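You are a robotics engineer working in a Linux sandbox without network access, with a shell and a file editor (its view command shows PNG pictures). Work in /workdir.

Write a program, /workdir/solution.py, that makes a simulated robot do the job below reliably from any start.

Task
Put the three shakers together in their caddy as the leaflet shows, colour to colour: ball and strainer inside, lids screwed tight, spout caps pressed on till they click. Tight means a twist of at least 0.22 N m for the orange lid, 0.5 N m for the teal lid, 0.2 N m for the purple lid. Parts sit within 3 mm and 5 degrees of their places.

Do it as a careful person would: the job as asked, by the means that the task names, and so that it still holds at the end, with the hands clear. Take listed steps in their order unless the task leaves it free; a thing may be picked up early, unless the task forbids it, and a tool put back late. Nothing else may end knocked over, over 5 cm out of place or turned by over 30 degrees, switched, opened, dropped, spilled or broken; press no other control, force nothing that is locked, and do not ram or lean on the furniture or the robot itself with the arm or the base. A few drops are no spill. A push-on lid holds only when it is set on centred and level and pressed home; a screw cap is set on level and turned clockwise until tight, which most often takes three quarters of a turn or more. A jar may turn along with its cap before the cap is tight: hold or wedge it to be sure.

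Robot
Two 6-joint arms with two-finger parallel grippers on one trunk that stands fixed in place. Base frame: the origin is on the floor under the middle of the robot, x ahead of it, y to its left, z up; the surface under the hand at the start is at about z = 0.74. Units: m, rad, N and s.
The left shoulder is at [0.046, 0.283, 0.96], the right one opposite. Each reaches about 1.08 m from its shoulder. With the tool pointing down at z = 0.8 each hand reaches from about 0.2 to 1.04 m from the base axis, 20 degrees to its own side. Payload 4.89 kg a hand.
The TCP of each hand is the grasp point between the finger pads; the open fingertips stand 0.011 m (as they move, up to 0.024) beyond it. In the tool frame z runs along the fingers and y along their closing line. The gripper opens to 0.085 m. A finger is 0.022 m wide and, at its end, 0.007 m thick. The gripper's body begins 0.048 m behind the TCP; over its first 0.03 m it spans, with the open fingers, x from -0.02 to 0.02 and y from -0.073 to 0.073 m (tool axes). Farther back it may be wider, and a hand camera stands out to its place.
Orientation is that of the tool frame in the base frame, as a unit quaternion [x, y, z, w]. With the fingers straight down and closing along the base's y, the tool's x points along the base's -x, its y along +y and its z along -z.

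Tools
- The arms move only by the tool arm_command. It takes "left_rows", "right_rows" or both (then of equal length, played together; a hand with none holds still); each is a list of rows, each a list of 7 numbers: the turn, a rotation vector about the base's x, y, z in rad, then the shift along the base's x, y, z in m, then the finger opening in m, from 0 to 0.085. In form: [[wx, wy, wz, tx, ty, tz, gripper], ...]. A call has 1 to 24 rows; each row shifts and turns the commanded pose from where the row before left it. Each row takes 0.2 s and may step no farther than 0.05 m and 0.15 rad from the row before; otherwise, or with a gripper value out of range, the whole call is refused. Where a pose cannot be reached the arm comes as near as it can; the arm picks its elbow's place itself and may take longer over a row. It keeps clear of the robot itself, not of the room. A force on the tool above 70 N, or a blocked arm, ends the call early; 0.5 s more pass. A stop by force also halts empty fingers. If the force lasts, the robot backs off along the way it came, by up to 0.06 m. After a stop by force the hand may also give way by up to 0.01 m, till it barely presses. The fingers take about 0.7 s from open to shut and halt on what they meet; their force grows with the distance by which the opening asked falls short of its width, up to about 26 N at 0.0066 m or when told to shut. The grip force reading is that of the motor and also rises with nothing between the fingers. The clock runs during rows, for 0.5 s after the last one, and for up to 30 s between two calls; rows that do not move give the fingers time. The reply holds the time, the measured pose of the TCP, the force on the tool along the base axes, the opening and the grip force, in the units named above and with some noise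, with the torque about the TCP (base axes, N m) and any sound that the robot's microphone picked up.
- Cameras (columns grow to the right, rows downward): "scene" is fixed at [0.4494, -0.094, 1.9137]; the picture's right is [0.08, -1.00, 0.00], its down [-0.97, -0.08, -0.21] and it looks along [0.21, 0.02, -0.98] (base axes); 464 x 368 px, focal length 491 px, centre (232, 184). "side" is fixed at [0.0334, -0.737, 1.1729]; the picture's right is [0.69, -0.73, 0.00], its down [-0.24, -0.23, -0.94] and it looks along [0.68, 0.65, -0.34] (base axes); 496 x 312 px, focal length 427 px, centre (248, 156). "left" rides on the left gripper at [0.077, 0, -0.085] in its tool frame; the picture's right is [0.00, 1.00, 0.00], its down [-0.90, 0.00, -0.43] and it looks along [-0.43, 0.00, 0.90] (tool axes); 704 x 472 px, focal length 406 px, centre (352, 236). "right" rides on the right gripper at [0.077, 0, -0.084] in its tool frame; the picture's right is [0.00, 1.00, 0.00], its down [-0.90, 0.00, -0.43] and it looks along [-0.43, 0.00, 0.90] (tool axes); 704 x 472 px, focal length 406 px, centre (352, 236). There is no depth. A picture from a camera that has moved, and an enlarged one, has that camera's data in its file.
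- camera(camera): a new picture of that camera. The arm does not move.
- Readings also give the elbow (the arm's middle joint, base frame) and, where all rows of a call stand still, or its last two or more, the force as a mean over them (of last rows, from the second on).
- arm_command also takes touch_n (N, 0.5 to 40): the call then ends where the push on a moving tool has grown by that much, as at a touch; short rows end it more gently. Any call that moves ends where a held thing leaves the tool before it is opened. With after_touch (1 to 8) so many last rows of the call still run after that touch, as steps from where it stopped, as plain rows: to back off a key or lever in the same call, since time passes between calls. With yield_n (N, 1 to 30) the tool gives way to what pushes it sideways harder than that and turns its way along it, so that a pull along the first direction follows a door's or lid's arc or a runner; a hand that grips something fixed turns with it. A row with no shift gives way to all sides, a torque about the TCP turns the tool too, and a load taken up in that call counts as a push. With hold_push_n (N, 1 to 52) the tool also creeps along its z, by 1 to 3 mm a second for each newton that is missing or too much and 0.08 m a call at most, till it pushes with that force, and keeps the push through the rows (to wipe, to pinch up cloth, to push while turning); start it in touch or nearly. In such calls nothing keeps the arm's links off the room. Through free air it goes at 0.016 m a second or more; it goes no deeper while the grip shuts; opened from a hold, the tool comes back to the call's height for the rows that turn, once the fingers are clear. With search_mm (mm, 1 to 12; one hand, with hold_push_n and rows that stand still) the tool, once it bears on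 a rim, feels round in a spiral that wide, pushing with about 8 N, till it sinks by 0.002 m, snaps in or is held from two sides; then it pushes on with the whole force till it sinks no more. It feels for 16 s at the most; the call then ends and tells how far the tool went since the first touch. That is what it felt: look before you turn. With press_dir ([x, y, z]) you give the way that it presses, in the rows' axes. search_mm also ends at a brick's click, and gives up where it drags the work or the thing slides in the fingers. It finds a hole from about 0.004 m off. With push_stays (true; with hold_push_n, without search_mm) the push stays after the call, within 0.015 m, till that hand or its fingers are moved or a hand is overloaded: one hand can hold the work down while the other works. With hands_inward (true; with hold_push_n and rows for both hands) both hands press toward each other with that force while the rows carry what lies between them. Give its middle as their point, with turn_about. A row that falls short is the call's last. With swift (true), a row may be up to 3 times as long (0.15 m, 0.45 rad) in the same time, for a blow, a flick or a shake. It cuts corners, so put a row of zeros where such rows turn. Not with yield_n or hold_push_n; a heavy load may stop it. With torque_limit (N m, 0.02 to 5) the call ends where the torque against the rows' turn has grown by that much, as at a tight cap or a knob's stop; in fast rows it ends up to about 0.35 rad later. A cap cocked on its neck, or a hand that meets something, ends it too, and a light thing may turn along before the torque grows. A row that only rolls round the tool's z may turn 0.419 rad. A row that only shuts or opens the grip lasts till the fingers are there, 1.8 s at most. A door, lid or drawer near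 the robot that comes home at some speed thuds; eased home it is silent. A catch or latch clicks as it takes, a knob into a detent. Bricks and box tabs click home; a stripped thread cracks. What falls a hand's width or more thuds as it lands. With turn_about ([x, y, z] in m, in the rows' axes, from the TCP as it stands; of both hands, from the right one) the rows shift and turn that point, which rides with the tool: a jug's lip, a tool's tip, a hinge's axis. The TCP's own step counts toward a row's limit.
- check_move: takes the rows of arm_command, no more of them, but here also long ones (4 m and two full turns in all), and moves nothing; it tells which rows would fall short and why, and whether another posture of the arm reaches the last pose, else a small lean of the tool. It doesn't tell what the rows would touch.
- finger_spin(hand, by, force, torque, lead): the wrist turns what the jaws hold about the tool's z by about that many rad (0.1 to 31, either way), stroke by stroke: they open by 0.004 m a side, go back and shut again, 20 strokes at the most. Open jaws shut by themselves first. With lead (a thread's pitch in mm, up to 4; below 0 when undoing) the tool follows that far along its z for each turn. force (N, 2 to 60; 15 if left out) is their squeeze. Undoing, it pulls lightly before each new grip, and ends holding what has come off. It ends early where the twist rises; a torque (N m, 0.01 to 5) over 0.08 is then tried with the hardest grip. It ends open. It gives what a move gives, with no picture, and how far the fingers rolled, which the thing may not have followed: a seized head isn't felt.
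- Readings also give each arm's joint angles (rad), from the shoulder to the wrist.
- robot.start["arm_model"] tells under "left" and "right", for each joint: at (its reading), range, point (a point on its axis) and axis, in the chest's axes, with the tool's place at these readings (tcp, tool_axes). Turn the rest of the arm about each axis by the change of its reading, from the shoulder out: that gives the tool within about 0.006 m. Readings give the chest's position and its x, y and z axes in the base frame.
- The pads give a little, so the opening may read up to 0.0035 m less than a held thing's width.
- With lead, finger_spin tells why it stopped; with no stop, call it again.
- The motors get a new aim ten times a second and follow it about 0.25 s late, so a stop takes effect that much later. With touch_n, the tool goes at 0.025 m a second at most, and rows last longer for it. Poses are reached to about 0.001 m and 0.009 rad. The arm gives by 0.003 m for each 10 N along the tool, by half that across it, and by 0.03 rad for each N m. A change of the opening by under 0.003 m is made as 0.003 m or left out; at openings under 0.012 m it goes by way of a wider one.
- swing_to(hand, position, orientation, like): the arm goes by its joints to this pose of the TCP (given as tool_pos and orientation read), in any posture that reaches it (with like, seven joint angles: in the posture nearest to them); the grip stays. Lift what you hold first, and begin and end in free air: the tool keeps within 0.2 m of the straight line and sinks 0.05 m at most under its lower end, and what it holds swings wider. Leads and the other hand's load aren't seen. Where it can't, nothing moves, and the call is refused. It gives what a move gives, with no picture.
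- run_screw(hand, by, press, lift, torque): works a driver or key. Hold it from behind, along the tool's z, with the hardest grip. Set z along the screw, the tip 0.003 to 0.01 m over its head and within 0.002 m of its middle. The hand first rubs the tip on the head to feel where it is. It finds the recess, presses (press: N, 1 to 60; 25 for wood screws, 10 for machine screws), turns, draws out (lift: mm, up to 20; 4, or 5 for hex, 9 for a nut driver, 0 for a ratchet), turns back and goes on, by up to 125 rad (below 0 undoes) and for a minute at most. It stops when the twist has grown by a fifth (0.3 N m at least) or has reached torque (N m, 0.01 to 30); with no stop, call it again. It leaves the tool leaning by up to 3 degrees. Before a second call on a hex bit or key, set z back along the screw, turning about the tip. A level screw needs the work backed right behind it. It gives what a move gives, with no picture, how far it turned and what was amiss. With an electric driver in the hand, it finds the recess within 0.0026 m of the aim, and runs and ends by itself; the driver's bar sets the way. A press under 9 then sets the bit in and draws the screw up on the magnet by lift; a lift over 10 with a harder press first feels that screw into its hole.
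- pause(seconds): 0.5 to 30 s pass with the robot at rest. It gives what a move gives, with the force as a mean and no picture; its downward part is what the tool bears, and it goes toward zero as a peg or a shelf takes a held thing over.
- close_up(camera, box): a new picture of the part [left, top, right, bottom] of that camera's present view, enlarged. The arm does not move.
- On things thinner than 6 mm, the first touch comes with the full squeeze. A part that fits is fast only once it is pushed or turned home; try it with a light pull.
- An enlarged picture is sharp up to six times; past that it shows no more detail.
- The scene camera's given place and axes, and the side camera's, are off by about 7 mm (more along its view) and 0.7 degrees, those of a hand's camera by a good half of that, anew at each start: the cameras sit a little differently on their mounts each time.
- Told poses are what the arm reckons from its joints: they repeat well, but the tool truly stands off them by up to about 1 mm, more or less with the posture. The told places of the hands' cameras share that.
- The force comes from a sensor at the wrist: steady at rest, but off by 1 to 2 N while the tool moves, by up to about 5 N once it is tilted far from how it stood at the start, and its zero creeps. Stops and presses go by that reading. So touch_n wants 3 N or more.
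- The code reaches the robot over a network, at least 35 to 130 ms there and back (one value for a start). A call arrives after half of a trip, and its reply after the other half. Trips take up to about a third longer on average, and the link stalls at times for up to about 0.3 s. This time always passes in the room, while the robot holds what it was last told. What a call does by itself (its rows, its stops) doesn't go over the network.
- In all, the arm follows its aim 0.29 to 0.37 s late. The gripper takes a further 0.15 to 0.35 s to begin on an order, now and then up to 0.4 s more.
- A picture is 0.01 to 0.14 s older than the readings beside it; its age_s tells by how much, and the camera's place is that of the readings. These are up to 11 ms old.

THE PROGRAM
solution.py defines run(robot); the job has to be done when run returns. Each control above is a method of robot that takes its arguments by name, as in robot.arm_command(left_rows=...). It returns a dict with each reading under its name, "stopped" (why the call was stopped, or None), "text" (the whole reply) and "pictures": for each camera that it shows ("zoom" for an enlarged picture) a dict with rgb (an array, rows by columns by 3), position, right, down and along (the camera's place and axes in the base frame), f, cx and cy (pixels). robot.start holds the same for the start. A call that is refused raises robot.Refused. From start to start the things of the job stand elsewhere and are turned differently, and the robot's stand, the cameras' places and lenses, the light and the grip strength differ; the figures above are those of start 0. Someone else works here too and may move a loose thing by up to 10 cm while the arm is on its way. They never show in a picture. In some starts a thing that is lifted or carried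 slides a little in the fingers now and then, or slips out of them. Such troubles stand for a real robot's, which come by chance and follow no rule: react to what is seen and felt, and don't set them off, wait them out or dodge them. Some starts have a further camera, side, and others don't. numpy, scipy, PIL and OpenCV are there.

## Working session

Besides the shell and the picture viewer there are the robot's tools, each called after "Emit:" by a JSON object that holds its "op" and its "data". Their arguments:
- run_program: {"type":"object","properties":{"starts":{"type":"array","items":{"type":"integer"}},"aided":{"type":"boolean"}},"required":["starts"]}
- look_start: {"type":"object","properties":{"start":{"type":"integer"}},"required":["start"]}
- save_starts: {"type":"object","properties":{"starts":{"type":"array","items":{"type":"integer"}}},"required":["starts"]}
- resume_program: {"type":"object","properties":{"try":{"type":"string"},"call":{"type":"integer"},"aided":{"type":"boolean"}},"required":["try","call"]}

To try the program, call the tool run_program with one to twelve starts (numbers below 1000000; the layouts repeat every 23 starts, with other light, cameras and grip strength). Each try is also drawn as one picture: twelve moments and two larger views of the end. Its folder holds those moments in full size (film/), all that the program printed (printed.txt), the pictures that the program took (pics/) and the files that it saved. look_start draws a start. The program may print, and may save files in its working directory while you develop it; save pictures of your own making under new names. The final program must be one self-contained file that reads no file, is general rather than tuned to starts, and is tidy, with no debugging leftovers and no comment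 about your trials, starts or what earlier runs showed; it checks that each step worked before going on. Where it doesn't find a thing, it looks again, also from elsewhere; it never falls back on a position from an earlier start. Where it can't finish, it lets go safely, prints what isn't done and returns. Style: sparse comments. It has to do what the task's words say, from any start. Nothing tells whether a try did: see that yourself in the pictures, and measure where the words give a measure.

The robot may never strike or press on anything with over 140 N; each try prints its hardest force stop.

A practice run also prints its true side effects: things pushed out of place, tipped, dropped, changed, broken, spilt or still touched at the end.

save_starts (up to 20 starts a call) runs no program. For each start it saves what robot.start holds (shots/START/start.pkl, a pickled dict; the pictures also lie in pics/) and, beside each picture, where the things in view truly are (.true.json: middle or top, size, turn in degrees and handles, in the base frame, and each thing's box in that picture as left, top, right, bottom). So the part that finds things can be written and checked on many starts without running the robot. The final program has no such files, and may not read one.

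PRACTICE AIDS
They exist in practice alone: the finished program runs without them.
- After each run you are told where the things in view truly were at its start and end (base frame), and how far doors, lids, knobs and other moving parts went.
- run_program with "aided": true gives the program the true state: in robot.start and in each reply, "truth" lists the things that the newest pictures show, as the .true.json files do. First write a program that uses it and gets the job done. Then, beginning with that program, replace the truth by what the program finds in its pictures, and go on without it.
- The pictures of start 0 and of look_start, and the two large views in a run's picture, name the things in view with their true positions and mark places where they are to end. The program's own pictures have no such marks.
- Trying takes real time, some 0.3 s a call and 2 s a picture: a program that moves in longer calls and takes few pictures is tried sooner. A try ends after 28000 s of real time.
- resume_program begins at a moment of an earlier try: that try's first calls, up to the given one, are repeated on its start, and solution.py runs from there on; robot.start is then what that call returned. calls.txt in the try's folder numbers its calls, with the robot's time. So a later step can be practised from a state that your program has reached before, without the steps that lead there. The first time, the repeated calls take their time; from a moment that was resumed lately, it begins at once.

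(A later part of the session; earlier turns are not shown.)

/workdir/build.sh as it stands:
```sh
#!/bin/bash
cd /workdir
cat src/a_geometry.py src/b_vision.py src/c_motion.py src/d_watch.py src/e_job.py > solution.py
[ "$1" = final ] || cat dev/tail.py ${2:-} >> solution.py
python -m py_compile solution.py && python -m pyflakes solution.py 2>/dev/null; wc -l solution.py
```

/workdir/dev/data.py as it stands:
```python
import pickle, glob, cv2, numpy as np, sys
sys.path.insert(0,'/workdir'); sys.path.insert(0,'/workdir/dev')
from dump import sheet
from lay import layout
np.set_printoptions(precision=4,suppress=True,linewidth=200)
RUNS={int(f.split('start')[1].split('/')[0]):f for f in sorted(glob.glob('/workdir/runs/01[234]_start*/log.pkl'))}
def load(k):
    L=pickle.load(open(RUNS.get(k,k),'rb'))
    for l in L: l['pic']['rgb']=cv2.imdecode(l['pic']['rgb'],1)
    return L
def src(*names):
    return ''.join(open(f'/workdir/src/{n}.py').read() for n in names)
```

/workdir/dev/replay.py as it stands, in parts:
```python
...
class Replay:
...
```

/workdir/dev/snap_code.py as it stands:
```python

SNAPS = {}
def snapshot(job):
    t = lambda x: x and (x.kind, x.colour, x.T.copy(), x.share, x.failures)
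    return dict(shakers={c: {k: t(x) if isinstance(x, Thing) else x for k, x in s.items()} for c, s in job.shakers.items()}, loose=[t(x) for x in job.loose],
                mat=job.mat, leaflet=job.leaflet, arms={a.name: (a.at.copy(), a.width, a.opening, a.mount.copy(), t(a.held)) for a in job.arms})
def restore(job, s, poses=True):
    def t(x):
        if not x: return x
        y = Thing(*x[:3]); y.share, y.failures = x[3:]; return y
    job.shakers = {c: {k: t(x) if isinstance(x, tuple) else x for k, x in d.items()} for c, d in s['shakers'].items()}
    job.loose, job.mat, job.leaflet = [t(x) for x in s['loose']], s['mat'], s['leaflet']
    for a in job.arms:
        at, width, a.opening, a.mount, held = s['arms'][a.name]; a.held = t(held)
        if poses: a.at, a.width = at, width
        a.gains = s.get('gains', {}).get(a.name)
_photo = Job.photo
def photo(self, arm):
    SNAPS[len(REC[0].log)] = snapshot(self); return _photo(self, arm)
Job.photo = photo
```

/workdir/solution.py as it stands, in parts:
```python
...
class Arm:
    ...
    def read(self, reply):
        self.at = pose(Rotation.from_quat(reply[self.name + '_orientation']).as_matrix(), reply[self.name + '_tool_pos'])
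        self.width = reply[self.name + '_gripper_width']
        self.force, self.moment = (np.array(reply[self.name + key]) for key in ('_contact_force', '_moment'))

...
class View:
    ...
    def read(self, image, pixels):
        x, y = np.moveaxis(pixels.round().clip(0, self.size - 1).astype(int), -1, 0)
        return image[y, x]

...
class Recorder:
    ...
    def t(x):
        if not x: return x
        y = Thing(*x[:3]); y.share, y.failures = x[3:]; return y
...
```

View /workdir/tmp/a.png

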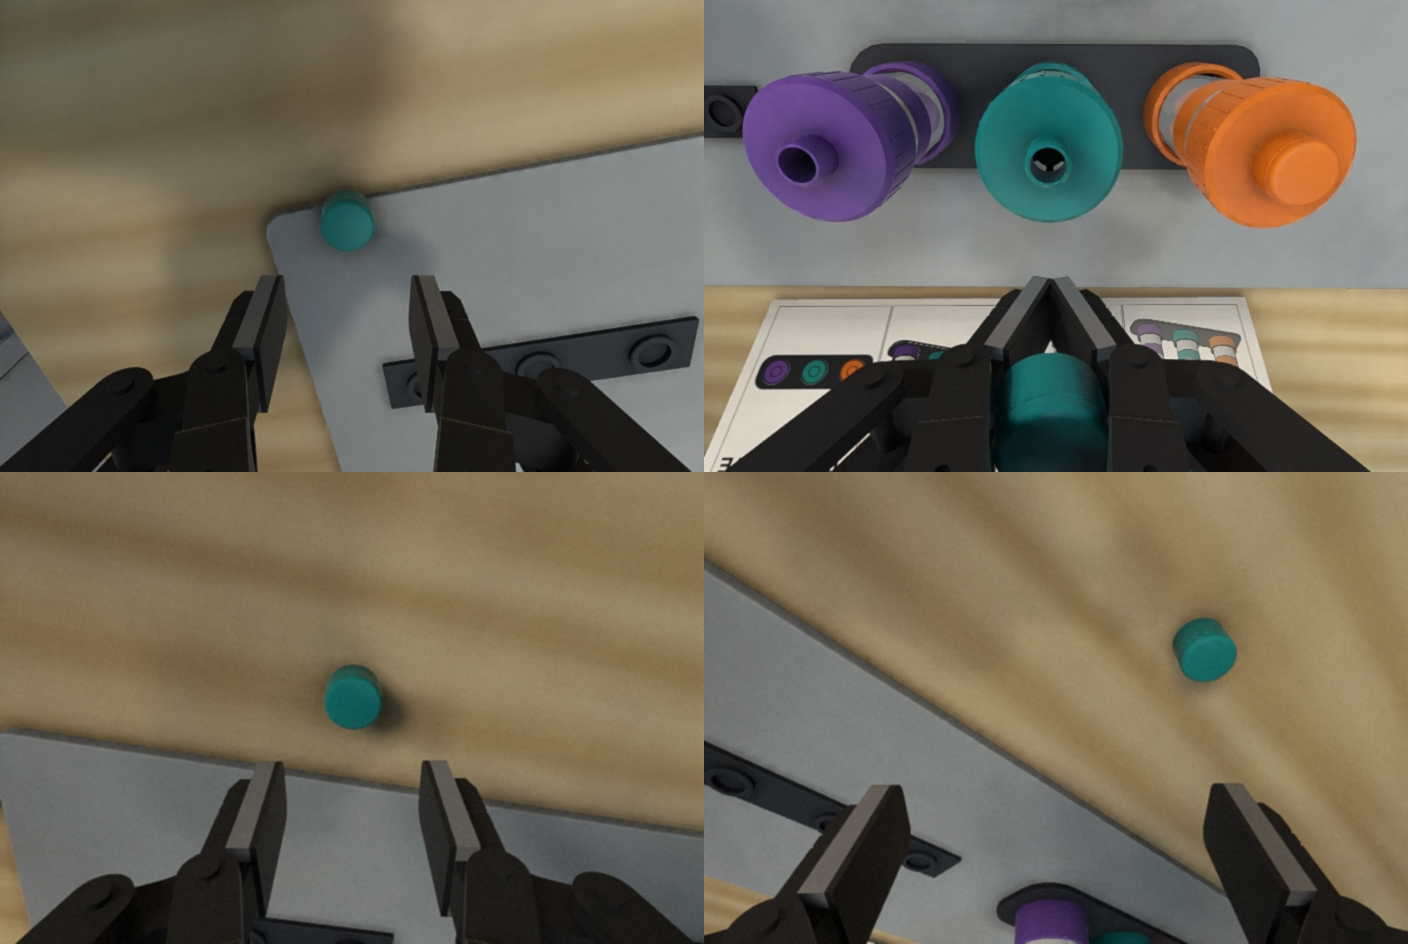

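```bash
cd /workdir; export OMP_NUM_THREADS=1; python3 - <<'E'
import sys; sys.path.insert(0,'/workdir/dev')
from state import *
for run,rng in (('029_start50018',range(521,537)),('029_start50002',range(493,499))):
    r=Replay(run)
    for n in rng:
        name,args,rep=r.log[n]
        print(n,name,len(args.get('right_rows',[])),rep.get('right_tool_pos'),rep.get('right_gripper_width'),rep.get('right_grip_force'),rep.get('right_contact_force'),rep['stopped'] and rep['stopped'][:40], 'heard' in rep['text'])
E
grep -h "not seen well\|has turned in" runs/0[2]*/trace.txt | cut -c1-100; grep -l "not seen well\|has turned in" runs/0[2]*/trace.txt
```

```text
521 arm_command 6 [0.5302, -0.5056, 0.8447] 0.0416 0.0 [-0.4, -0.2, 0.3] None False
522 camera 0 None None None None None False
523 arm_command 2 [0.5302, -0.5066, 0.8293] 0.0416 0.1 [-0.4, 0.0, 0.8] None False
524 arm_command 12 [0.5306, -0.5067, 0.7759] 0.0416 0.1 [-0.1, -0.4, 0.7] None False
525 arm_command 1 [0.5306, -0.5067, 0.7758] 0.0252 25.9 [0.2, -0.5, 0.4] None False
526 arm_command 5 [0.5307, -0.5069, 0.8362] 0.0234 15.8 [0.0, -0.6, -0.4] None False
527 arm_command 20 [0.6799, -0.1179, 0.9551] 0.0234 15.6 [-0.2, -0.4, 1.1] None False
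528 camera 0 None None None None None False
529 arm_command 2 [0.68, -0.1181, 0.9552] 0.0234 16.2 [-0.4, -0.2, 0.8] None False
530 arm_command 2 [0.68, -0.1181, 0.9552] 0.0234 16.1 [-0.3, -0.4, 1.0] None False
531 arm_command 24 [0.7189, 0.089, 0.817] 0.0234 15.7 [-0.2, -0.3, 0.6] None False
532 arm_command 3 [0.7189, 0.0901, 0.7917] 0.0234 15.9 [0.0, -0.2, 0.5] None False
533 arm_command 13 [0.7196, 0.0891, 0.7689] 0.0234 15.6 [-0.4, -0.2, 1.7] stopped in row 12 (right hand): the forc False
534 arm_command 1 [0.7194, 0.0893, 0.7704] 0.0374 0.1 [-0.6, -0.4, 2.9] None False
535 arm_command 4 [0.7196, 0.0891, 0.8192] 0.0371 0.1 [0.0, -0.2, 0.7] None False
536 arm_command 13 [0.6369, -0.3138, 1.1003] 0.0371 0.1 [0.1, 0.1, 0.1] None False
493 camera 0 None None None None None False
494 arm_command 2 [0.5751, -0.2785, 0.8228] 0.0413 0.1 [-0.2, -0.4, 0.3] None False
495 arm_command 13 [0.5764, -0.2798, 0.7684] 0.0413 0.1 [-0.3, -0.8, 0.2] None False
496 arm_command 1 [0.5765, -0.2797, 0.7684] 0.0 21.5 [-0.3, -0.5, 0.5] None False
497 arm_command 1 [0.5765, -0.2797, 0.7684] 0.0416 0.0 [0.1, -0.1, 0.5] None False
498 arm_command 5 [0.5765, -0.2798, 0.8279] 0.0416 0.1 [-0.5, 0.0, -0.3] None False
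 272  531.2       !!! the teal lid is not seen well in the hand
 475  887.3       !!! the teal cap is not seen well in the hand
 528  945.0       !!! the teal cap is not seen well in the hand
runs/025_start1012/trace.txt
runs/027_start50006/trace.txt
runs/029_start50018/trace.txt
```

```bash
cd /workdir; rm -rf src_v5; cp -r src src_v5; ./build.sh final; python3 -m pyflakes solution.py 2>&1 | head; grep -n "#" solution.py; grep -n "open(\|pickle\|import \|print(\|truth\|sleep" solution.py; awk '{ if (length($0)>140) n++ } END {print n, "lines over 140"}' solution.py; awk '{print length($0)}' solution.py | sort -n | tail -1; python3 - <<'E'
import ast,re,collections
s=open('/workdir/solution.py').read(); t=ast.parse(s)
names=[n.name for n in ast.walk(t) if isinstance(n,(ast.FunctionDef,ast.ClassDef))]
names+=[x.id for n in t.body if isinstance(n,ast.Assign) for tg in n.targets for x in ast.walk(tg) if isinstance(x,ast.Name)]
names+=[x.attr for x in ast.walk(t) if isinstance(x,ast.Attribute) and isinstance(x.ctx,ast.Store)]
print([n for n in set(names) if len(re.findall(r'\b'+n+r'\b',s))<2])
E
tail -12 solution.py; md5sum solution.py
```

```text
1531 solution.py
python3.13: No module named pyflakes
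22:# ---------------------------------------------------------------- geometry
116:# ---------------------------------------------------------------- the arms
210:# ---------------------------------------------------------------- the things
364:# ---------------------------------------------------------------- seeing
696:# ---------------------------------------------------------------- moving
861:# ---------------------------------------------------------------- keeping track
1058:# ---------------------------------------------------------------- handling
1060:# Ways to hold a part: its width there, the middle of that stretch along its axis, how far past that middle the
1061:# fingertips may go, how far they pass the axis, the largest angle between tool and axis (degrees), and a cost.
1226:# ---------------------------------------------------------------- the job
1228:# Heights of each part's middle over that of its well: where it begins to enter, where it first rests, and its place.
2:import itertools
4:import cv2
5:import numpy as np
6:from scipy import ndimage
7:from scipy.spatial.distance import cdist
8:from scipy.spatial.transform import Rotation, Slerp
1502:            print(trouble)
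1524:            print(f'{colour} shaker:', 'not done: ' + ', '.join(undone) if undone else f'done, lid tight at {self.shakers[colour]["twist"]:.2f} N m')
12 lines over 140
150
['__str__']
        for arm in self.arms:
            self.attempt(self.park, arm)
        for colour in COLOURS:
            undone = [step for step in STEPS if step not in self.shakers.get(colour, ())]
            print(f'{colour} shaker:', 'not done: ' + ', '.join(undone) if undone else f'done, lid tight at {self.shakers[colour]["twist"]:.2f} N m')


def run(robot):
    job = Job(robot)
    if job.attempt(job.survey) or job.attempt(job.survey):
        job.work()
    job.finish()
ee0b08df5b607d92885cee1429bcef5b  solution.py
```

Emit:
{"op": "run_program", "data": {"starts": [50027,50028,50029,50030,50033,50034,50037,50039,50042,50044,50045,50046]}}

```text
start 50027: the program ran to its end; ended at 990 s after 573 calls; force stops 0; side effects: none; picture: runs/030_start50027/film.png
truly, at the start (base frame, m): shaker caddy middle [0.584, -0.152, 0.766], turned -91.0 degrees; orange shaker cup middle [0.584, 0.24, 0.803], turned 74.0 degrees; mixing ball middle [0.518, -0.389, 0.763], turned -104.0 degrees; white strainer middle [0.525, 0.047, 0.759], turned -55.0 degrees; teal shaker cup middle [0.672, 0.253, 0.803], turned 156.0 degrees; mixing ball middle [0.709, -0.412, 0.763], turned -115.0 degrees; white strainer middle [0.42, -0.027, 0.751], turned -173.0 degrees; purple shaker cup middle [0.658, 0.088, 0.803], turned -53.0 degrees; mixing ball middle [0.63, -0.415, 0.763], turned 120.0 degrees; white strainer middle [0.512, 0.154, 0.759], turned 110.0 degrees; orange lid middle [0.657, -0.49, 0.77], turned -154.0 degrees; orange spout cap middle [0.664, -0.235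, 0.757], turned 87.0 degrees; teal lid middle [0.766, -0.52, 0.762], turned -144.0 degrees; teal spout cap middle [0.676, -0.337, 0.757], turned -128.0 degrees; purple lid middle [0.493, -0.661, 0.762], turned -176.0 degrees; purple spout cap middle [0.538, -0.327, 0.757], turned -169.0 degrees
truly, at the end (base frame, m): shaker caddy middle [0.585, -0.152, 0.766], turned -92.0 degrees; orange shaker cup middle [0.588, -0.056, 0.809], turned -27.0 degrees; mixing ball middle [0.587, -0.252, 0.773], turned 107.0 degrees; white strainer middle [0.584, -0.151, 0.867], turned -176.0 degrees; teal shaker cup middle [0.584, -0.151, 0.809], turned -17.0 degrees; mixing ball middle [0.586, -0.152, 0.773], turned 89.0 degrees; white strainer middle [0.588, -0.055, 0.867], turned 127.0 degrees; purple shaker cup middle [0.583, -0.246, 0.809], turned -171.0 degrees; mixing ball middle [0.594, -0.053, 0.773], turned 20.0 degrees; white strainer middle [0.582, -0.247, 0.867], turned -5.0 degrees; orange lid middle [0.588, -0.056, 0.874], turned -90.0 degrees; orange spout cap middle [0.588, -0.056, 0.893], turned 25.0 degrees; teal lid middle [0.584, -0.151, 0.875], turned -104.0 degrees; teal spout cap middle [0.584, -0.151, 0.893], turned -134.0 degrees; purple lid middle [0.583, -0.246, 0.874], turned -143.0 degrees; purple spout cap middle [0.583, -0.246, 0.893], turned 177.0 degrees
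the fingers missed the white strainer
orange shaker: done, lid tight at 0.63 N m
teal shaker: done, lid tight at 0.90 N m
purple shaker: done, lid tight at 0.63 N m

start 50028: the program ran to its end; ended at 1077 s after 577 calls; force stops 0; side effects: none; picture: runs/030_start50028/film.png
truly, at the start (base frame, m): shaker caddy middle [0.645, -0.07, 0.766], turned -90.0 degrees; orange shaker cup middle [0.865, 0.285, 0.795], turned -67.0 degrees; mixing ball middle [0.568, -0.421, 0.763], turned -4.0 degrees; white strainer middle [0.476, 0.102, 0.751], turned -115.0 degrees; teal shaker cup middle [0.707, 0.333, 0.803], turned -104.0 degrees; mixing ball middle [0.596, -0.534, 0.755], turned -18.0 degrees; white strainer middle [0.544, -0.024, 0.759], turned -38.0 degrees; purple shaker cup middle [0.746, 0.062, 0.803], turned -76.0 degrees; mixing ball middle [0.509, -0.423, 0.755], turned 96.0 degrees; white strainer middle [0.581, 0.355, 0.759], turned -132.0 degrees; orange lid middle [0.734, -0.499, 0.77], turned 28.0 degrees; orange spout cap middle [0.597, -0.474, 0.757], turned -14.0 degrees; teal lid middle [0.748, -0.267, 0.77], turned 96.0 degrees; teal spout cap middle [0.543, -0.49, 0.757], turned 116.0 degrees; purple lid middle [0.758, -0.362, 0.77], turned 81.0 degrees; purple spout cap middle [0.54, -0.118, 0.757], turned -61.0 degrees
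truly, at the end (base frame, m): shaker caddy middle [0.647, -0.071, 0.766], turned -90.0 degrees; orange shaker cup middle [0.648, 0.024, 0.809], turned -176.0 degrees; mixing ball middle [0.652, -0.066, 0.773], turned -92.0 degrees; white strainer middle [0.648, 0.024, 0.867], turned -162.0 degrees; teal shaker cup middle [0.647, -0.07, 0.809], turned 164.0 degrees; mixing ball middle [0.648, -0.171, 0.773], turned -71.0 degrees; white strainer middle [0.647, -0.07, 0.867], turned -90.0 degrees; purple shaker cup middle [0.647, -0.165, 0.809], turned -161.0 degrees; mixing ball middle [0.649, 0.017, 0.773], turned 12.0 degrees; white strainer middle [0.648, -0.165, 0.867], turned 144.0 degrees; orange lid middle [0.648, 0.024, 0.874], turned 132.0 degrees; orange spout cap middle [0.648, 0.024, 0.893], turned -12.0 degrees; teal lid middle [0.647, -0.07, 0.875], turned 140.0 degrees; teal spout cap middle [0.647, -0.07, 0.893], turned 124.0 degrees; purple lid middle [0.647, -0.165, 0.874], turned -158.0 degrees; purple spout cap middle [0.647, -0.165, 0.893], turned -100.0 degrees
orange shaker: done, lid tight at 0.81 N m
teal shaker: done, lid tight at 0.88 N m
purple shaker: done, lid tight at 0.80 N m

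start 50029: the program ran to its end; ended at 1033 s after 539 calls; force stops 0; side effects: none; picture: runs/030_start50029/film.png
truly, at the start (base frame, m): shaker caddy middle [0.595, -0.07, 0.766], turned -90.0 degrees; orange shaker cup middle [0.637, 0.304, 0.803], turned -15.0 degrees; mixing ball middle [0.676, -0.032, 0.763], turned 133.0 degrees; white strainer middle [0.529, 0.115, 0.759], turned -166.0 degrees; teal shaker cup middle [0.523, 0.436, 0.795], turned 137.0 degrees; mixing ball middle [0.585, -0.451, 0.767], turned -57.0 degrees; white strainer middle [0.477, -0.049, 0.759], turned -126.0 degrees; purple shaker cup middle [0.66, 0.118, 0.803], turned 104.0 degrees; mixing ball middle [0.541, -0.248, 0.763], turned 91.0 degrees; white strainer middle [0.529, 0.31, 0.759], turned 14.0 degrees; orange lid middle [0.734, -0.525, 0.767], turned -171.0 degrees; orange spout cap middle [0.756, -0.394, 0.753], turned -44.0 degrees; teal lid middle [0.688, -0.275, 0.77], turned -90.0 degrees; teal spout cap middle [0.55, -0.355, 0.757], turned 12.0 degrees; purple lid middle [0.397, -0.261, 0.762], turned 88.0 degrees; purple spout cap middle [0.601, -0.241, 0.757], turned 96.0 degrees
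truly, at the end (base frame, m): shaker caddy middle [0.596, -0.071, 0.766], turned -90.0 degrees; orange shaker cup middle [0.598, 0.025, 0.809], turned -178.0 degrees; mixing ball middle [0.598, -0.159, 0.773], turned -46.0 degrees; white strainer middle [0.597, -0.071, 0.867], turned 76.0 degrees; teal shaker cup middle [0.597, -0.071, 0.809], turned -46.0 degrees; mixing ball middle [0.594, -0.075, 0.773], turned 164.0 degrees; white strainer middle [0.598, 0.025, 0.867], turned 133.0 degrees; purple shaker cup middle [0.597, -0.166, 0.809], turned -10.0 degrees; mixing ball middle [0.594, 0.019, 0.773], turned -83.0 degrees; white strainer middle [0.597, -0.165, 0.867], turned -121.0 degrees; orange lid middle [0.598, 0.025, 0.874], turned -128.0 degrees; orange spout cap middle [0.598, 0.025, 0.893], turned -43.0 degrees; teal lid middle [0.597, -0.071, 0.875], turned -69.0 degrees; teal spout cap middle [0.597, -0.071, 0.893], turned -1.0 degrees; purple lid middle [0.597, -0.166, 0.874], turned 99.0 degrees; purple spout cap middle [0.597, -0.166, 0.893], turned 53.0 degrees
orange shaker: done, lid tight at 0.78 N m
teal shaker: done, lid tight at 0.89 N m
purple shaker: done, lid tight at 0.71 N m

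start 50030: the program ran to its end; ended at 1085 s after 564 calls; force stops 0; side effects: none; picture: runs/030_start50030/film.png
truly, at the start (base frame, m): shaker caddy middle [0.695, 0.03, 0.766], turned -90.0 degrees; orange shaker cup middle [0.496, 0.122, 0.766], turned 89.0 degrees; mixing ball middle [0.55, -0.139, 0.755], turned 172.0 degrees; white strainer middle [0.486, 0.208, 0.751], turned 21.0 degrees; teal shaker cup middle [0.789, 0.445, 0.803], turned -90.0 degrees; mixing ball middle [0.728, -0.119, 0.763], turned -17.0 degrees; white strainer middle [0.648, 0.25, 0.759], turned -23.0 degrees; purple shaker cup middle [0.712, 0.444, 0.803], turned 13.0 degrees; mixing ball middle [0.839, -0.331, 0.763], turned -99.0 degrees; white strainer middle [0.752, 0.359, 0.759], turned -74.0 degrees; orange lid middle [0.673, -0.415, 0.768], turned 75.0 degrees; orange spout cap middle [0.838, -0.437, 0.749], turned 153.0 degrees; teal lid middle [0.788, -0.175, 0.77], turned -90.0 degrees; teal spout cap middle [0.565, -0.309, 0.753], turned -163.0 degrees; purple lid middle [0.764, -0.322, 0.77], turned -178.0 degrees; purple spout cap middle [0.564, -0.354, 0.753], turned -61.0 degrees
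truly, at the end (base frame, m): shaker caddy middle [0.695, 0.03, 0.766], turned -90.0 degrees; orange shaker cup middle [0.697, 0.125, 0.809], turned 149.0 degrees; mixing ball middle [0.701, 0.13, 0.773], turned -2.0 degrees; white strainer middle [0.697, -0.065, 0.867], turned -96.0 degrees; teal shaker cup middle [0.697, 0.029, 0.809], turned 86.0 degrees; mixing ball middle [0.696, -0.066, 0.773], turned 85.0 degrees; white strainer middle [0.696, 0.03, 0.867], turned -155.0 degrees; purple shaker cup middle [0.696, -0.065, 0.809], turned -133.0 degrees; mixing ball middle [0.701, 0.027, 0.773], turned 100.0 degrees; white strainer middle [0.697, 0.125, 0.867], turned 138.0 degrees; orange lid middle [0.697, 0.125, 0.874], turned 109.0 degrees; orange spout cap middle [0.697, 0.125, 0.893], turned 159.0 degrees; teal lid middle [0.697, 0.029, 0.875], turned -71.0 degrees; teal spout cap middle [0.697, 0.029, 0.893], turned 154.0 degrees; purple lid middle [0.696, -0.065, 0.874], turned 179.0 degrees; purple spout cap middle [0.696, -0.065, 0.893], turned -68.0 degrees
orange shaker: done, lid tight at 0.67 N m
teal shaker: done, lid tight at 0.88 N m
purple shaker: done, lid tight at 0.60 N m

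start 50033: the program ran to its end; ended at 984 s after 547 calls; force stops 0; side effects: none; picture: runs/030_start50033/film.png
truly, at the start (base frame, m): shaker caddy middle [0.638, -0.12, 0.766], turned -89.0 degrees; orange shaker cup middle [0.546, -0.114, 0.803], turned 148.0 degrees; mixing ball middle [0.578, -0.43, 0.763], turned 39.0 degrees; white strainer middle [0.502, 0.211, 0.756], turned -98.0 degrees; teal shaker cup middle [0.823, 0.242, 0.795], turned 159.0 degrees; mixing ball middle [0.79, -0.404, 0.763], turned 23.0 degrees; white strainer middle [0.441, -0.004, 0.751], turned -1.0 degrees; purple shaker cup middle [0.668, 0.104, 0.803], turned 27.0 degrees; mixing ball middle [0.537, -0.273, 0.763], turned -70.0 degrees; white strainer middle [0.708, 0.289, 0.759], turned -170.0 degrees; orange lid middle [0.506, -0.435, 0.768], turned -92.0 degrees; orange spout cap middle [0.894, -0.529, 0.749], turned -172.0 degrees; teal lid middle [0.738, -0.308, 0.77], turned 116.0 degrees; teal spout cap middle [0.724, -0.417, 0.757], turned 17.0 degrees; purple lid middle [0.58, -0.627, 0.762], turned 73.0 degrees; purple spout cap middle [0.722, -0.147, 0.757], turned -142.0 degrees
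truly, at the end (base frame, m): shaker caddy middle [0.638, -0.12, 0.766], turned -89.0 degrees; orange shaker cup middle [0.638, -0.025, 0.809], turned 46.0 degrees; mixing ball middle [0.64, -0.208, 0.773], turned -103.0 degrees; white strainer middle [0.638, -0.025, 0.867], turned 144.0 degrees; teal shaker cup middle [0.637, -0.12, 0.809], turned -14.0 degrees; mixing ball middle [0.637, -0.119, 0.773], turned -131.0 degrees; white strainer middle [0.641, -0.214, 0.867], turned -98.0 degrees; purple shaker cup middle [0.64, -0.214, 0.809], turned -91.0 degrees; mixing ball middle [0.638, -0.024, 0.773], turned 128.0 degrees; white strainer middle [0.638, -0.12, 0.867], turned 46.0 degrees; orange lid middle [0.638, -0.025, 0.874], turned -59.0 degrees; orange spout cap middle [0.638, -0.025, 0.893], turned -169.0 degrees; teal lid middle [0.637, -0.12, 0.875], turned 139.0 degrees; teal spout cap middle [0.637, -0.12, 0.893], turned 17.0 degrees; purple lid middle [0.64, -0.214, 0.874], turned 99.0 degrees; purple spout cap middle [0.64, -0.214, 0.893], turned 150.0 degrees
orange shaker: done, lid tight at 0.71 N m
teal shaker: done, lid tight at 0.90 N m
purple shaker: done, lid tight at 0.61 N m

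start 50034: the program ran to its end; ended at 1127 s after 590 calls; force stops 0; side effects: none; picture: runs/030_start50034/film.png
truly, at the start (base frame, m): shaker caddy middle [0.595, 0.03, 0.766], turned -90.0 degrees; orange shaker cup middle [0.508, 0.536, 0.795], turned 48.0 degrees; mixing ball middle [0.44, -0.15, 0.755], turned -44.0 degrees; white strainer middle [0.863, 0.396, 0.751], turned 28.0 degrees; teal shaker cup middle [0.813, 0.511, 0.795], turned -56.0 degrees; mixing ball middle [0.495, 0.06, 0.763], turned -160.0 degrees; white strainer middle [0.598, 0.257, 0.759], turned 150.0 degrees; purple shaker cup middle [0.84, 0.292, 0.766], turned -86.0 degrees; mixing ball middle [0.741, -0.098, 0.763], turned 129.0 degrees; white strainer middle [0.506, 0.251, 0.759], turned 175.0 degrees; orange lid middle [0.683, -0.412, 0.768], turned 26.0 degrees; orange spout cap middle [0.572, -0.451, 0.749], turned -65.0 degrees; teal lid middle [0.722, -0.264, 0.77], turned 110.0 degrees; teal spout cap middle [0.714, -0.04, 0.757], turned 117.0 degrees; purple lid middle [0.451, -0.074, 0.767], turned 92.0 degrees; purple spout cap middle [0.647, -0.321, 0.757], turned 94.0 degrees
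truly, at the end (base frame, m): shaker caddy middle [0.596, 0.03, 0.766], turned -90.0 degrees; orange shaker cup middle [0.596, 0.125, 0.809], turned -113.0 degrees; mixing ball middle [0.593, 0.12, 0.773], turned 147.0 degrees; white strainer middle [0.597, 0.031, 0.867], turned -125.0 degrees; teal shaker cup middle [0.597, 0.031, 0.809], turned 177.0 degrees; mixing ball middle [0.6, -0.066, 0.773], turned 98.0 degrees; white strainer middle [0.597, -0.066, 0.867], turned 24.0 degrees; purple shaker cup middle [0.596, -0.066, 0.809], turned -99.0 degrees; mixing ball middle [0.598, 0.027, 0.773], turned -36.0 degrees; white strainer middle [0.597, 0.124, 0.867], turned 47.0 degrees; orange lid middle [0.597, 0.125, 0.874], turned 28.0 degrees; orange spout cap middle [0.597, 0.125, 0.893], turned -58.0 degrees; teal lid middle [0.597, 0.031, 0.875], turned 134.0 degrees; teal spout cap middle [0.597, 0.031, 0.893], turned 50.0 degrees; purple lid middle [0.596, -0.066, 0.874], turned 85.0 degrees; purple spout cap middle [0.596, -0.066, 0.893], turned 88.0 degrees
the fingers missed the teal cap
the teal cap is not where it was
orange shaker: done, lid tight at 0.78 N m
teal shaker: done, lid tight at 0.88 N m
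purple shaker: done, lid tight at 0.60 N m

start 50037: the program ran to its end; ended at 1021 s after 543 calls; force stops 0; side effects: none; picture: runs/030_start50037/film.png
truly, at the start (base frame, m): shaker caddy middle [0.645, -0.07, 0.766], turned -90.0 degrees; orange shaker cup middle [0.617, 0.174, 0.803], turned -116.0 degrees; mixing ball middle [0.669, -0.528, 0.755], turned -96.0 degrees; white strainer middle [0.675, 0.446, 0.751], turned -123.0 degrees; teal shaker cup middle [0.611, 0.293, 0.803], turned 73.0 degrees; mixing ball middle [0.75, -0.244, 0.763], turned 83.0 degrees; white strainer middle [0.55, 0.45, 0.751], turned 1.0 degrees; purple shaker cup middle [0.742, 0.093, 0.803], turned 123.0 degrees; mixing ball middle [0.811, -0.46, 0.755], turned 174.0 degrees; white strainer middle [0.858, 0.262, 0.751], turned 8.0 degrees; orange lid middle [0.808, -0.327, 0.768], turned 97.0 degrees; orange spout cap middle [0.71, -0.414, 0.757], turned -107.0 degrees; teal lid middle [0.385, -0.273, 0.762], turned 167.0 degrees; teal spout cap middle [0.516, -0.445, 0.754], turned -160.0 degrees; purple lid middle [0.745, -0.115, 0.77], turned 76.0 degrees; purple spout cap middle [0.549, 0.036, 0.757], turned 142.0 degrees
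truly, at the end (base frame, m): shaker caddy middle [0.646, -0.07, 0.766], turned -90.0 degrees; orange shaker cup middle [0.646, 0.026, 0.809], turned 119.0 degrees; mixing ball middle [0.645, -0.069, 0.773], turned 163.0 degrees; white strainer middle [0.645, -0.071, 0.867], turned 80.0 degrees; teal shaker cup middle [0.645, -0.071, 0.809], turned -104.0 degrees; mixing ball middle [0.649, -0.158, 0.773], turned -70.0 degrees; white strainer middle [0.646, -0.164, 0.867], turned -148.0 degrees; purple shaker cup middle [0.646, -0.164, 0.809], turned 3.0 degrees; mixing ball middle [0.648, 0.032, 0.773], turned 36.0 degrees; white strainer middle [0.646, 0.027, 0.867], turned -133.0 degrees; orange lid middle [0.646, 0.026, 0.874], turned 87.0 degrees; orange spout cap middle [0.646, 0.026, 0.893], turned -107.0 degrees; teal lid middle [0.645, -0.071, 0.875], turned 173.0 degrees; teal spout cap middle [0.645, -0.071, 0.893], turned -162.0 degrees; purple lid middle [0.646, -0.164, 0.874], turned -12.0 degrees; purple spout cap middle [0.646, -0.164, 0.893], turned -172.0 degrees
orange shaker: done, lid tight at 0.60 N m
teal shaker: done, lid tight at 0.90 N m
purple shaker: done, lid tight at 0.70 N m

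start 50039: the program ran to its end; ended at 1014 s after 553 calls; force stops 0; side effects: none; picture: runs/030_start50039/film.png
truly, at the start (base frame, m): shaker caddy middle [0.595, -0.12, 0.766], turned -90.0 degrees; orange shaker cup middle [0.48, -0.058, 0.803], turned 153.0 degrees; mixing ball middle [0.489, -0.377, 0.763], turned 94.0 degrees; white strainer middle [0.849, 0.13, 0.751], turned -90.0 degrees; teal shaker cup middle [0.394, 0.135, 0.766], turned 87.0 degrees; mixing ball middle [0.441, -0.356, 0.755], turned 81.0 degrees; white strainer middle [0.703, -0.014, 0.759], turned 176.0 degrees; purple shaker cup middle [0.43, 0.359, 0.795], turned 61.0 degrees; mixing ball middle [0.495, -0.313, 0.763], turned 114.0 degrees; white strainer middle [0.631, 0.318, 0.757], turned 42.0 degrees; orange lid middle [0.746, -0.554, 0.767], turned -137.0 degrees; orange spout cap middle [0.756, -0.426, 0.753], turned -47.0 degrees; teal lid middle [0.693, -0.31, 0.77], turned 100.0 degrees; teal spout cap middle [0.546, -0.352, 0.757], turned -103.0 degrees; purple lid middle [0.488, -0.549, 0.768], turned -87.0 degrees; purple spout cap middle [0.349, -0.224, 0.749], turned -112.0 degrees
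truly, at the end (base frame, m): shaker caddy middle [0.596, -0.121, 0.766], turned -90.0 degrees; orange shaker cup middle [0.595, -0.026, 0.809], turned 58.0 degrees; mixing ball middle [0.597, -0.216, 0.773], turned -60.0 degrees; white strainer middle [0.595, -0.027, 0.867], turned 175.0 degrees; teal shaker cup middle [0.597, -0.121, 0.809], turned 39.0 degrees; mixing ball middle [0.599, -0.031, 0.773], turned -65.0 degrees; white strainer middle [0.596, -0.214, 0.867], turned 64.0 degrees; purple shaker cup middle [0.596, -0.215, 0.809], turned -76.0 degrees; mixing ball middle [0.597, -0.127, 0.773], turned -70.0 degrees; white strainer middle [0.597, -0.121, 0.867], turned -96.0 degrees; orange lid middle [0.595, -0.026, 0.874], turned -89.0 degrees; orange spout cap middle [0.595, -0.026, 0.893], turned -53.0 degrees; teal lid middle [0.597, -0.121, 0.875], turned 134.0 degrees; teal spout cap middle [0.597, -0.121, 0.893], turned -108.0 degrees; purple lid middle [0.596, -0.215, 0.874], turned -39.0 degrees; purple spout cap middle [0.596, -0.215, 0.893], turned -144.0 degrees
orange shaker: done, lid tight at 0.60 N m
teal shaker: done, lid tight at 0.89 N m
purple shaker: done, lid tight at 0.60 N m

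start 50042: the program ran to its end; ended at 1041 s after 578 calls; force stops 0; side effects: none; picture: runs/030_start50042/film.png
truly, at the start (base frame, m): shaker caddy middle [0.595, -0.07, 0.766], turned -90.0 degrees; orange shaker cup middle [0.822, 0.233, 0.766], turned 96.0 degrees; mixing ball middle [0.487, -0.073, 0.763], turned -22.0 degrees; white strainer middle [0.481, 0.017, 0.759], turned -29.0 degrees; teal shaker cup middle [0.732, 0.291, 0.803], turned 163.0 degrees; mixing ball middle [0.76, -0.472, 0.755], turned -25.0 degrees; white strainer middle [0.331, 0.05, 0.751], turned -109.0 degrees; purple shaker cup middle [0.658, 0.147, 0.803], turned 54.0 degrees; mixing ball middle [0.454, -0.27, 0.755], turned -174.0 degrees; white strainer middle [0.686, 0.426, 0.751], turned 48.0 degrees; orange lid middle [0.682, -0.363, 0.77], turned 75.0 degrees; orange spout cap middle [0.384, -0.431, 0.749], turned 158.0 degrees; teal lid middle [0.403, -0.186, 0.762], turned -29.0 degrees; teal spout cap middle [0.466, -0.468, 0.754], turned 157.0 degrees; purple lid middle [0.822, -0.392, 0.762], turned -100.0 degrees; purple spout cap middle [0.695, -0.453, 0.757], turned 77.0 degrees
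truly, at the end (base frame, m): shaker caddy middle [0.596, -0.071, 0.766], turned -90.0 degrees; orange shaker cup middle [0.598, 0.024, 0.809], turned 153.0 degrees; mixing ball middle [0.595, 0.019, 0.773], turned 155.0 degrees; white strainer middle [0.596, -0.166, 0.867], turned -134.0 degrees; teal shaker cup middle [0.595, -0.07, 0.809], turned -17.0 degrees; mixing ball middle [0.594, -0.168, 0.773], turned -175.0 degrees; white strainer middle [0.594, -0.071, 0.867], turned 140.0 degrees; purple shaker cup middle [0.596, -0.166, 0.809], turned -71.0 degrees; mixing ball middle [0.6, -0.069, 0.773], turned 18.0 degrees; white strainer middle [0.597, 0.024, 0.867], turned -96.0 degrees; orange lid middle [0.598, 0.024, 0.874], turned 75.0 degrees; orange spout cap middle [0.598, 0.024, 0.893], turned 159.0 degrees; teal lid middle [0.595, -0.07, 0.875], turned -33.0 degrees; teal spout cap middle [0.595, -0.07, 0.893], turned 144.0 degrees; purple lid middle [0.596, -0.166, 0.874], turned -77.0 degrees; purple spout cap middle [0.596, -0.166, 0.893], turned 85.0 degrees
orange shaker: done, lid tight at 0.65 N m
teal shaker: done, lid tight at 0.88 N m
purple shaker: done, lid tight at 0.87 N m

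start 50044: the program ran to its end; ended at 1061 s after 578 calls; force stops 0; side effects: none; picture: runs/030_start50044/film.png
truly, at the start (base frame, m): shaker caddy middle [0.695, -0.12, 0.766], turned -90.0 degrees; orange shaker cup middle [0.582, 0.287, 0.803], turned 150.0 degrees; mixing ball middle [0.751, -0.299, 0.763], turned 145.0 degrees; white strainer middle [0.761, 0.372, 0.751], turned -103.0 degrees; teal shaker cup middle [0.751, 0.275, 0.803], turned 77.0 degrees; mixing ball middle [0.561, -0.252, 0.755], turned -72.0 degrees; white strainer middle [0.862, 0.184, 0.755], turned 14.0 degrees; purple shaker cup middle [0.784, -0.124, 0.803], turned 172.0 degrees; mixing ball middle [0.584, -0.374, 0.763], turned -113.0 degrees; white strainer middle [0.577, 0.113, 0.759], turned -153.0 degrees; orange lid middle [0.642, -0.564, 0.768], turned 81.0 degrees; orange spout cap middle [0.448, -0.249, 0.749], turned -140.0 degrees; teal lid middle [0.762, -0.386, 0.77], turned 6.0 degrees; teal spout cap middle [0.603, -0.14, 0.757], turned -175.0 degrees; purple lid middle [0.848, -0.56, 0.767], turned -162.0 degrees; purple spout cap middle [0.609, -0.202, 0.757], turned 45.0 degrees
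truly, at the end (base frame, m): shaker caddy middle [0.696, -0.12, 0.766], turned -90.0 degrees; orange shaker cup middle [0.697, -0.025, 0.809], turned 19.0 degrees; mixing ball middle [0.697, -0.208, 0.773], turned 2.0 degrees; white strainer middle [0.696, -0.12, 0.867], turned 98.0 degrees; teal shaker cup middle [0.696, -0.119, 0.809], turned -136.0 degrees; mixing ball middle [0.7, -0.02, 0.773], turned 140.0 degrees; white strainer middle [0.696, -0.215, 0.867], turned 43.0 degrees; purple shaker cup middle [0.697, -0.214, 0.809], turned -24.0 degrees; mixing ball middle [0.696, -0.118, 0.773], turned 78.0 degrees; white strainer middle [0.697, -0.025, 0.867], turned 95.0 degrees; orange lid middle [0.697, -0.025, 0.874], turned 93.0 degrees; orange spout cap middle [0.697, -0.025, 0.893], turned -162.0 degrees; teal lid middle [0.696, -0.119, 0.875], turned 21.0 degrees; teal spout cap middle [0.696, -0.119, 0.893], turned 129.0 degrees; purple lid middle [0.697, -0.214, 0.874], turned -150.0 degrees; purple spout cap middle [0.697, -0.214, 0.893], turned 57.0 degrees
the fingers missed the purple cap
the purple cap is not where it was
orange shaker: done, lid tight at 0.63 N m
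teal shaker: done, lid tight at 0.91 N m
purple shaker: done, lid tight at 0.59 N m

start 50045: the program ran to its end; ended at 985 s after 542 calls; force stops 0; side effects: none; picture: runs/030_start50045/film.png
truly, at the start (base frame, m): shaker caddy middle [0.595, -0.17, 0.766], turned -90.0 degrees; orange shaker cup middle [0.517, 0.072, 0.803], turned -149.0 degrees; mixing ball middle [0.589, -0.351, 0.763], turned 37.0 degrees; white strainer middle [0.77, 0.113, 0.751], turned 23.0 degrees; teal shaker cup middle [0.613, 0.341, 0.795], turned -125.0 degrees; mixing ball middle [0.699, -0.23, 0.763], turned 131.0 degrees; white strainer middle [0.468, -0.181, 0.757], turned 30.0 degrees; purple shaker cup middle [0.422, -0.017, 0.795], turned 73.0 degrees; mixing ball middle [0.598, -0.465, 0.768], turned -26.0 degrees; white strainer middle [0.514, 0.209, 0.759], turned -4.0 degrees; orange lid middle [0.744, -0.555, 0.77], turned -143.0 degrees; orange spout cap middle [0.366, -0.41, 0.749], turned 18.0 degrees; teal lid middle [0.45, -0.379, 0.767], turned -83.0 degrees; teal spout cap middle [0.699, -0.315, 0.757], turned -150.0 degrees; purple lid middle [0.691, -0.398, 0.77], turned 84.0 degrees; purple spout cap middle [0.489, -0.25, 0.757], turned 80.0 degrees
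truly, at the end (base frame, m): shaker caddy middle [0.596, -0.17, 0.766], turned -90.0 degrees; orange shaker cup middle [0.597, -0.075, 0.809], turned 104.0 degrees; mixing ball middle [0.598, -0.17, 0.773], turned -149.0 degrees; white strainer middle [0.597, -0.266, 0.867], turned -60.0 degrees; teal shaker cup middle [0.596, -0.169, 0.809], turned 66.0 degrees; mixing ball middle [0.594, -0.27, 0.773], turned -48.0 degrees; white strainer middle [0.596, -0.075, 0.867], turned -149.0 degrees; purple shaker cup middle [0.597, -0.265, 0.809], turned 33.0 degrees; mixing ball middle [0.599, -0.075, 0.773], turned -174.0 degrees; white strainer middle [0.596, -0.169, 0.867], turned -130.0 degrees; orange lid middle [0.597, -0.075, 0.874], turned -100.0 degrees; orange spout cap middle [0.597, -0.075, 0.893], turned 12.0 degrees; teal lid middle [0.596, -0.169, 0.875], turned -86.0 degrees; teal spout cap middle [0.596, -0.169, 0.893], turned -168.0 degrees; purple lid middle [0.597, -0.265, 0.874], turned 146.0 degrees; purple spout cap middle [0.597, -0.265, 0.893], turned 63.0 degrees
orange shaker: done, lid tight at 0.64 N m
teal shaker: done, lid tight at 0.88 N m
purple shaker: done, lid tight at 0.73 N m

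start 50046: the program ran to its end; ended at 2058 s after 1114 calls; force stops 0; side effects: none; picture: runs/030_start50046/film.png
truly, at the start (base frame, m): shaker caddy middle [0.645, -0.12, 0.766], turned -90.0 degrees; orange shaker cup middle [0.561, -0.054, 0.803], turned -95.0 degrees; mixing ball middle [0.496, -0.162, 0.755], turned -147.0 degrees; white strainer middle [0.469, 0.005, 0.751], turned 38.0 degrees; teal shaker cup middle [0.887, 0.119, 0.765], turned 83.0 degrees; mixing ball middle [0.557, -0.185, 0.763], turned -178.0 degrees; white strainer middle [0.954, 0.255, 0.752], turned 180.0 degrees; purple shaker cup middle [0.537, 0.156, 0.803], turned -44.0 degrees; mixing ball middle [0.757, -0.602, 0.755], turned 107.0 degrees; white strainer middle [0.712, 0.252, 0.759], turned 26.0 degrees; orange lid middle [0.504, -0.416, 0.767], turned 35.0 degrees; orange spout cap middle [0.59, -0.582, 0.749], turned -82.0 degrees; teal lid middle [0.769, -0.523, 0.77], turned -57.0 degrees; teal spout cap middle [0.37, -0.511, 0.749], turned -79.0 degrees; purple lid middle [0.743, -0.366, 0.77], turned -134.0 degrees; purple spout cap middle [0.483, -0.223, 0.749], turned 46.0 degrees
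truly, at the end (base frame, m): shaker caddy middle [0.646, -0.12, 0.766], turned -90.0 degrees; orange shaker cup middle [0.646, -0.026, 0.809], turned 162.0 degrees; mixing ball middle [0.645, -0.031, 0.773], turned 43.0 degrees; white strainer middle [0.645, -0.214, 0.867], turned -57.0 degrees; teal shaker cup middle [0.646, -0.121, 0.809], turned -106.0 degrees; mixing ball middle [0.646, -0.121, 0.773], turned -2.0 degrees; purple shaker cup middle [0.646, -0.214, 0.809], turned -161.0 degrees; mixing ball middle [0.65, -0.216, 0.773], turned 19.0 degrees; white strainer middle [0.645, -0.122, 0.867], turned -126.0 degrees; orange lid middle [0.646, -0.026, 0.874], turned 69.0 degrees; orange spout cap middle [0.646, -0.026, 0.893], turned -40.0 degrees; teal lid middle [0.646, -0.121, 0.875], turned -25.0 degrees; teal spout cap middle [0.451, -0.119, 0.749], turned -39.0 degrees; purple lid middle [0.646, -0.214, 0.874], turned -132.0 degrees; purple spout cap middle [0.646, -0.214, 0.893], turned 17.0 degrees
there is no room to grasp the teal cup
the teal cap does not go in
the teal cap does not go in
the teal cap does not go in
the teal cap does not go in
the teal cap does not go in
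the teal cap does not go in
the teal cap does not go in
the fingers missed the teal cap
the teal cap is not where it was
the teal cap does not go in
the teal cap does not go in
the teal cap does not go in
the teal cap does not go in
the teal cap does not go in
the teal cap does not go in
the teal cap does not go in
orange shaker: done, lid tight at 0.60 N m
teal shaker: not done: cap, click
purple shaker: done, lid tight at 0.64 N m
```

```bash
cd /workdir; ls runs/030_start50046; ls runs/030_start50046/pics | grep png | sort -n | tr '\n' ' ' | cut -c1-2600; sed -n 560,640p runs/030_start50046/calls.txt | tr '\n' ';'
```

```text
calls.txt
film
film.png
pics
printed.txt
solution.py
000_left.png 000_right.png 000_scene.png 000_side.png 004_right.png 006_right.png 009_right.png 011_right.png 014_right.png 016_right.png 019_right.png 023_left.png 025_left.png 028_left.png 030_left.png 033_left.png 035_left.png 039_right.png 043_left.png 045_left.png 049_left.png 057_left.png 066_left.png 068_left.png 071_left.png 074_left.png 082_left.png 090_left.png 093_left.png 095_left.png 109_left.png 111_left.png 115_left.png 129_left.png 132_left.png 135_left.png 150_left.png 152_left.png 156_left.png 162_left.png 170_left.png 174_right.png 176_right.png 179_right.png 186_right.png 193_right.png 196_right.png 198_right.png 201_right.png 208_right.png 215_right.png 217_right.png 220_right.png 223_right.png 229_right.png 237_right.png 240_left.png 242_left.png 246_left.png 252_left.png 259_left.png 262_left.png 264_left.png 267_left.png 273_left.png 281_left.png 283_left.png 285_left.png 288_left.png 304_left.png 306_left.png 309_left.png 315_left.png 323_left.png 326_right.png 328_right.png 331_right.png 338_right.png 345_right.png 347_right.png 349_right.png 352_right.png 359_right.png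 366_right.png 368_right.png 370_right.png 374_right.png 380_right.png 387_right.png 390_right.png 393_right.png 399_right.png 401_right.png 406_right.png 412_left.png 417_right.png 420_right.png 453_left.png 456_right.png 459_right.png 464_right.png 466_right.png 472_right.png 479_left.png 483_right.png 486_right.png 519_left.png 522_right.png 525_right.png 531_right.png 533_right.png 538_right.png 544_left.png 548_right.png 551_right.png 594_left.png 598_right.png 601_right.png 604_right.png 610_right.png 622_right.png 624_right.png 626_right.png 630_right.png 636_right.png 648_right.png 650_right.png 652_right.png 655_right.png 662_right.png 664_right.png 666_right.png 668_right.png 670_right.png 672_right.png 674_right.png 676_right.png 678_right.png 680_right.png 690_right.png 693_right.png 696_right.png 702_right.png 704_right.png 706_right.png 708_right.png 710_right.png 712_right.png 714_right.png 716_right.png 726_right.png 729_right.png 732_right.png 738_right.png 740_right.png 742_right.png 744_right.png 746_right.png 748_right.png 750_right.png 752_right.png 762_right.png 764_right.png 768_right.png 774_right.png 776_right.png 778_right.png 780_right.png 782_right.png 784_right.png 786_right.png 788_right.png 798_right.png 800_right.png 803_right.png 810_right.png 812_right.png 814_right.png 816_right.png 818_right.png 820_right.png 822_right.png 824_right.png 834_right.png 836_right.png 839_right.png 846_right.png 848_right.png 850_right.png 852_right
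560 1024.9 s arm_command;561 1025.8 s arm_command;562 1026.6 s arm_command;563 1027.5 s arm_command;564 1028.3 s arm_command;565 1029.8 s arm_command;566 1031.3 s arm_command;567 1033.9 s arm_command;568 1035.6 s arm_command;569 1035.7 s camera;570 1042.3 s arm_command;571 1042.4 s camera;572 1047.0 s arm_command;573 1047.1 s camera;574 1049.3 s arm_command;575 1050.7 s arm_command;576 1050.8 s camera;577 1052.0 s arm_command;578 1055.2 s arm_command;579 1056.7 s arm_command;580 1058.4 s arm_command;581 1064.0 s arm_command;582 1064.1 s camera;583 1066.3 s arm_command;584 1068.5 s arm_command;585 1069.4 s arm_command;586 1070.2 s arm_command;587 1071.1 s arm_command;588 1072.0 s arm_command;589 1072.8 s arm_command;590 1074.1 s arm_command;591 1075.5 s arm_command;592 1078.3 s arm_command;593 1079.8 s arm_command;594 1079.8 s camera;595 1085.5 s arm_command;596 1085.6 s camera;597 1090.7 s arm_command;598 1090.8 s camera;599 1093.2 s arm_command;600 1096.5 s arm_command;601 1096.6 s camera;602 1097.8 s arm_command;603 1100.9 s arm_command;604 1102.4 s arm_command;605 1104.0 s arm_command;606 1109.7 s arm_command;607 1109.8 s camera;608 1112.8 s arm_command;609 1112.8 s camera;610 1116.5 s arm_command;611 1116.6 s camera;612 1119.3 s arm_command;613 1119.4 s camera;614 1123.8 s arm_command;615 1123.9 s camera;616 1126.7 s arm_command;617 1126.8 s camera;618 1130.6 s arm_command;619 1130.6 s camera;620 1135.3 s arm_command;621 1135.4 s camera;622 1138.2 s arm_command;623 1138.3 s camera;624 1142.2 s arm_command;625 1142.3 s camera;626 1145.3 s arm_command;627 1146.3 s arm_command;628 1153.4 s arm_command;629 1154.6 s arm_command;630 1157.0 s arm_command;631 1158.3 s arm_command;632 1159.8 s arm_command;633 1164.2 s arm_command;634 1165.6 s arm_command;635 1165.7 s camera;636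 1170.2 s arm_command;637 1170.2 s camera;638 1173.0 s arm_command;639 1176.3 s arm_command;640 1176.4 s camera;
```

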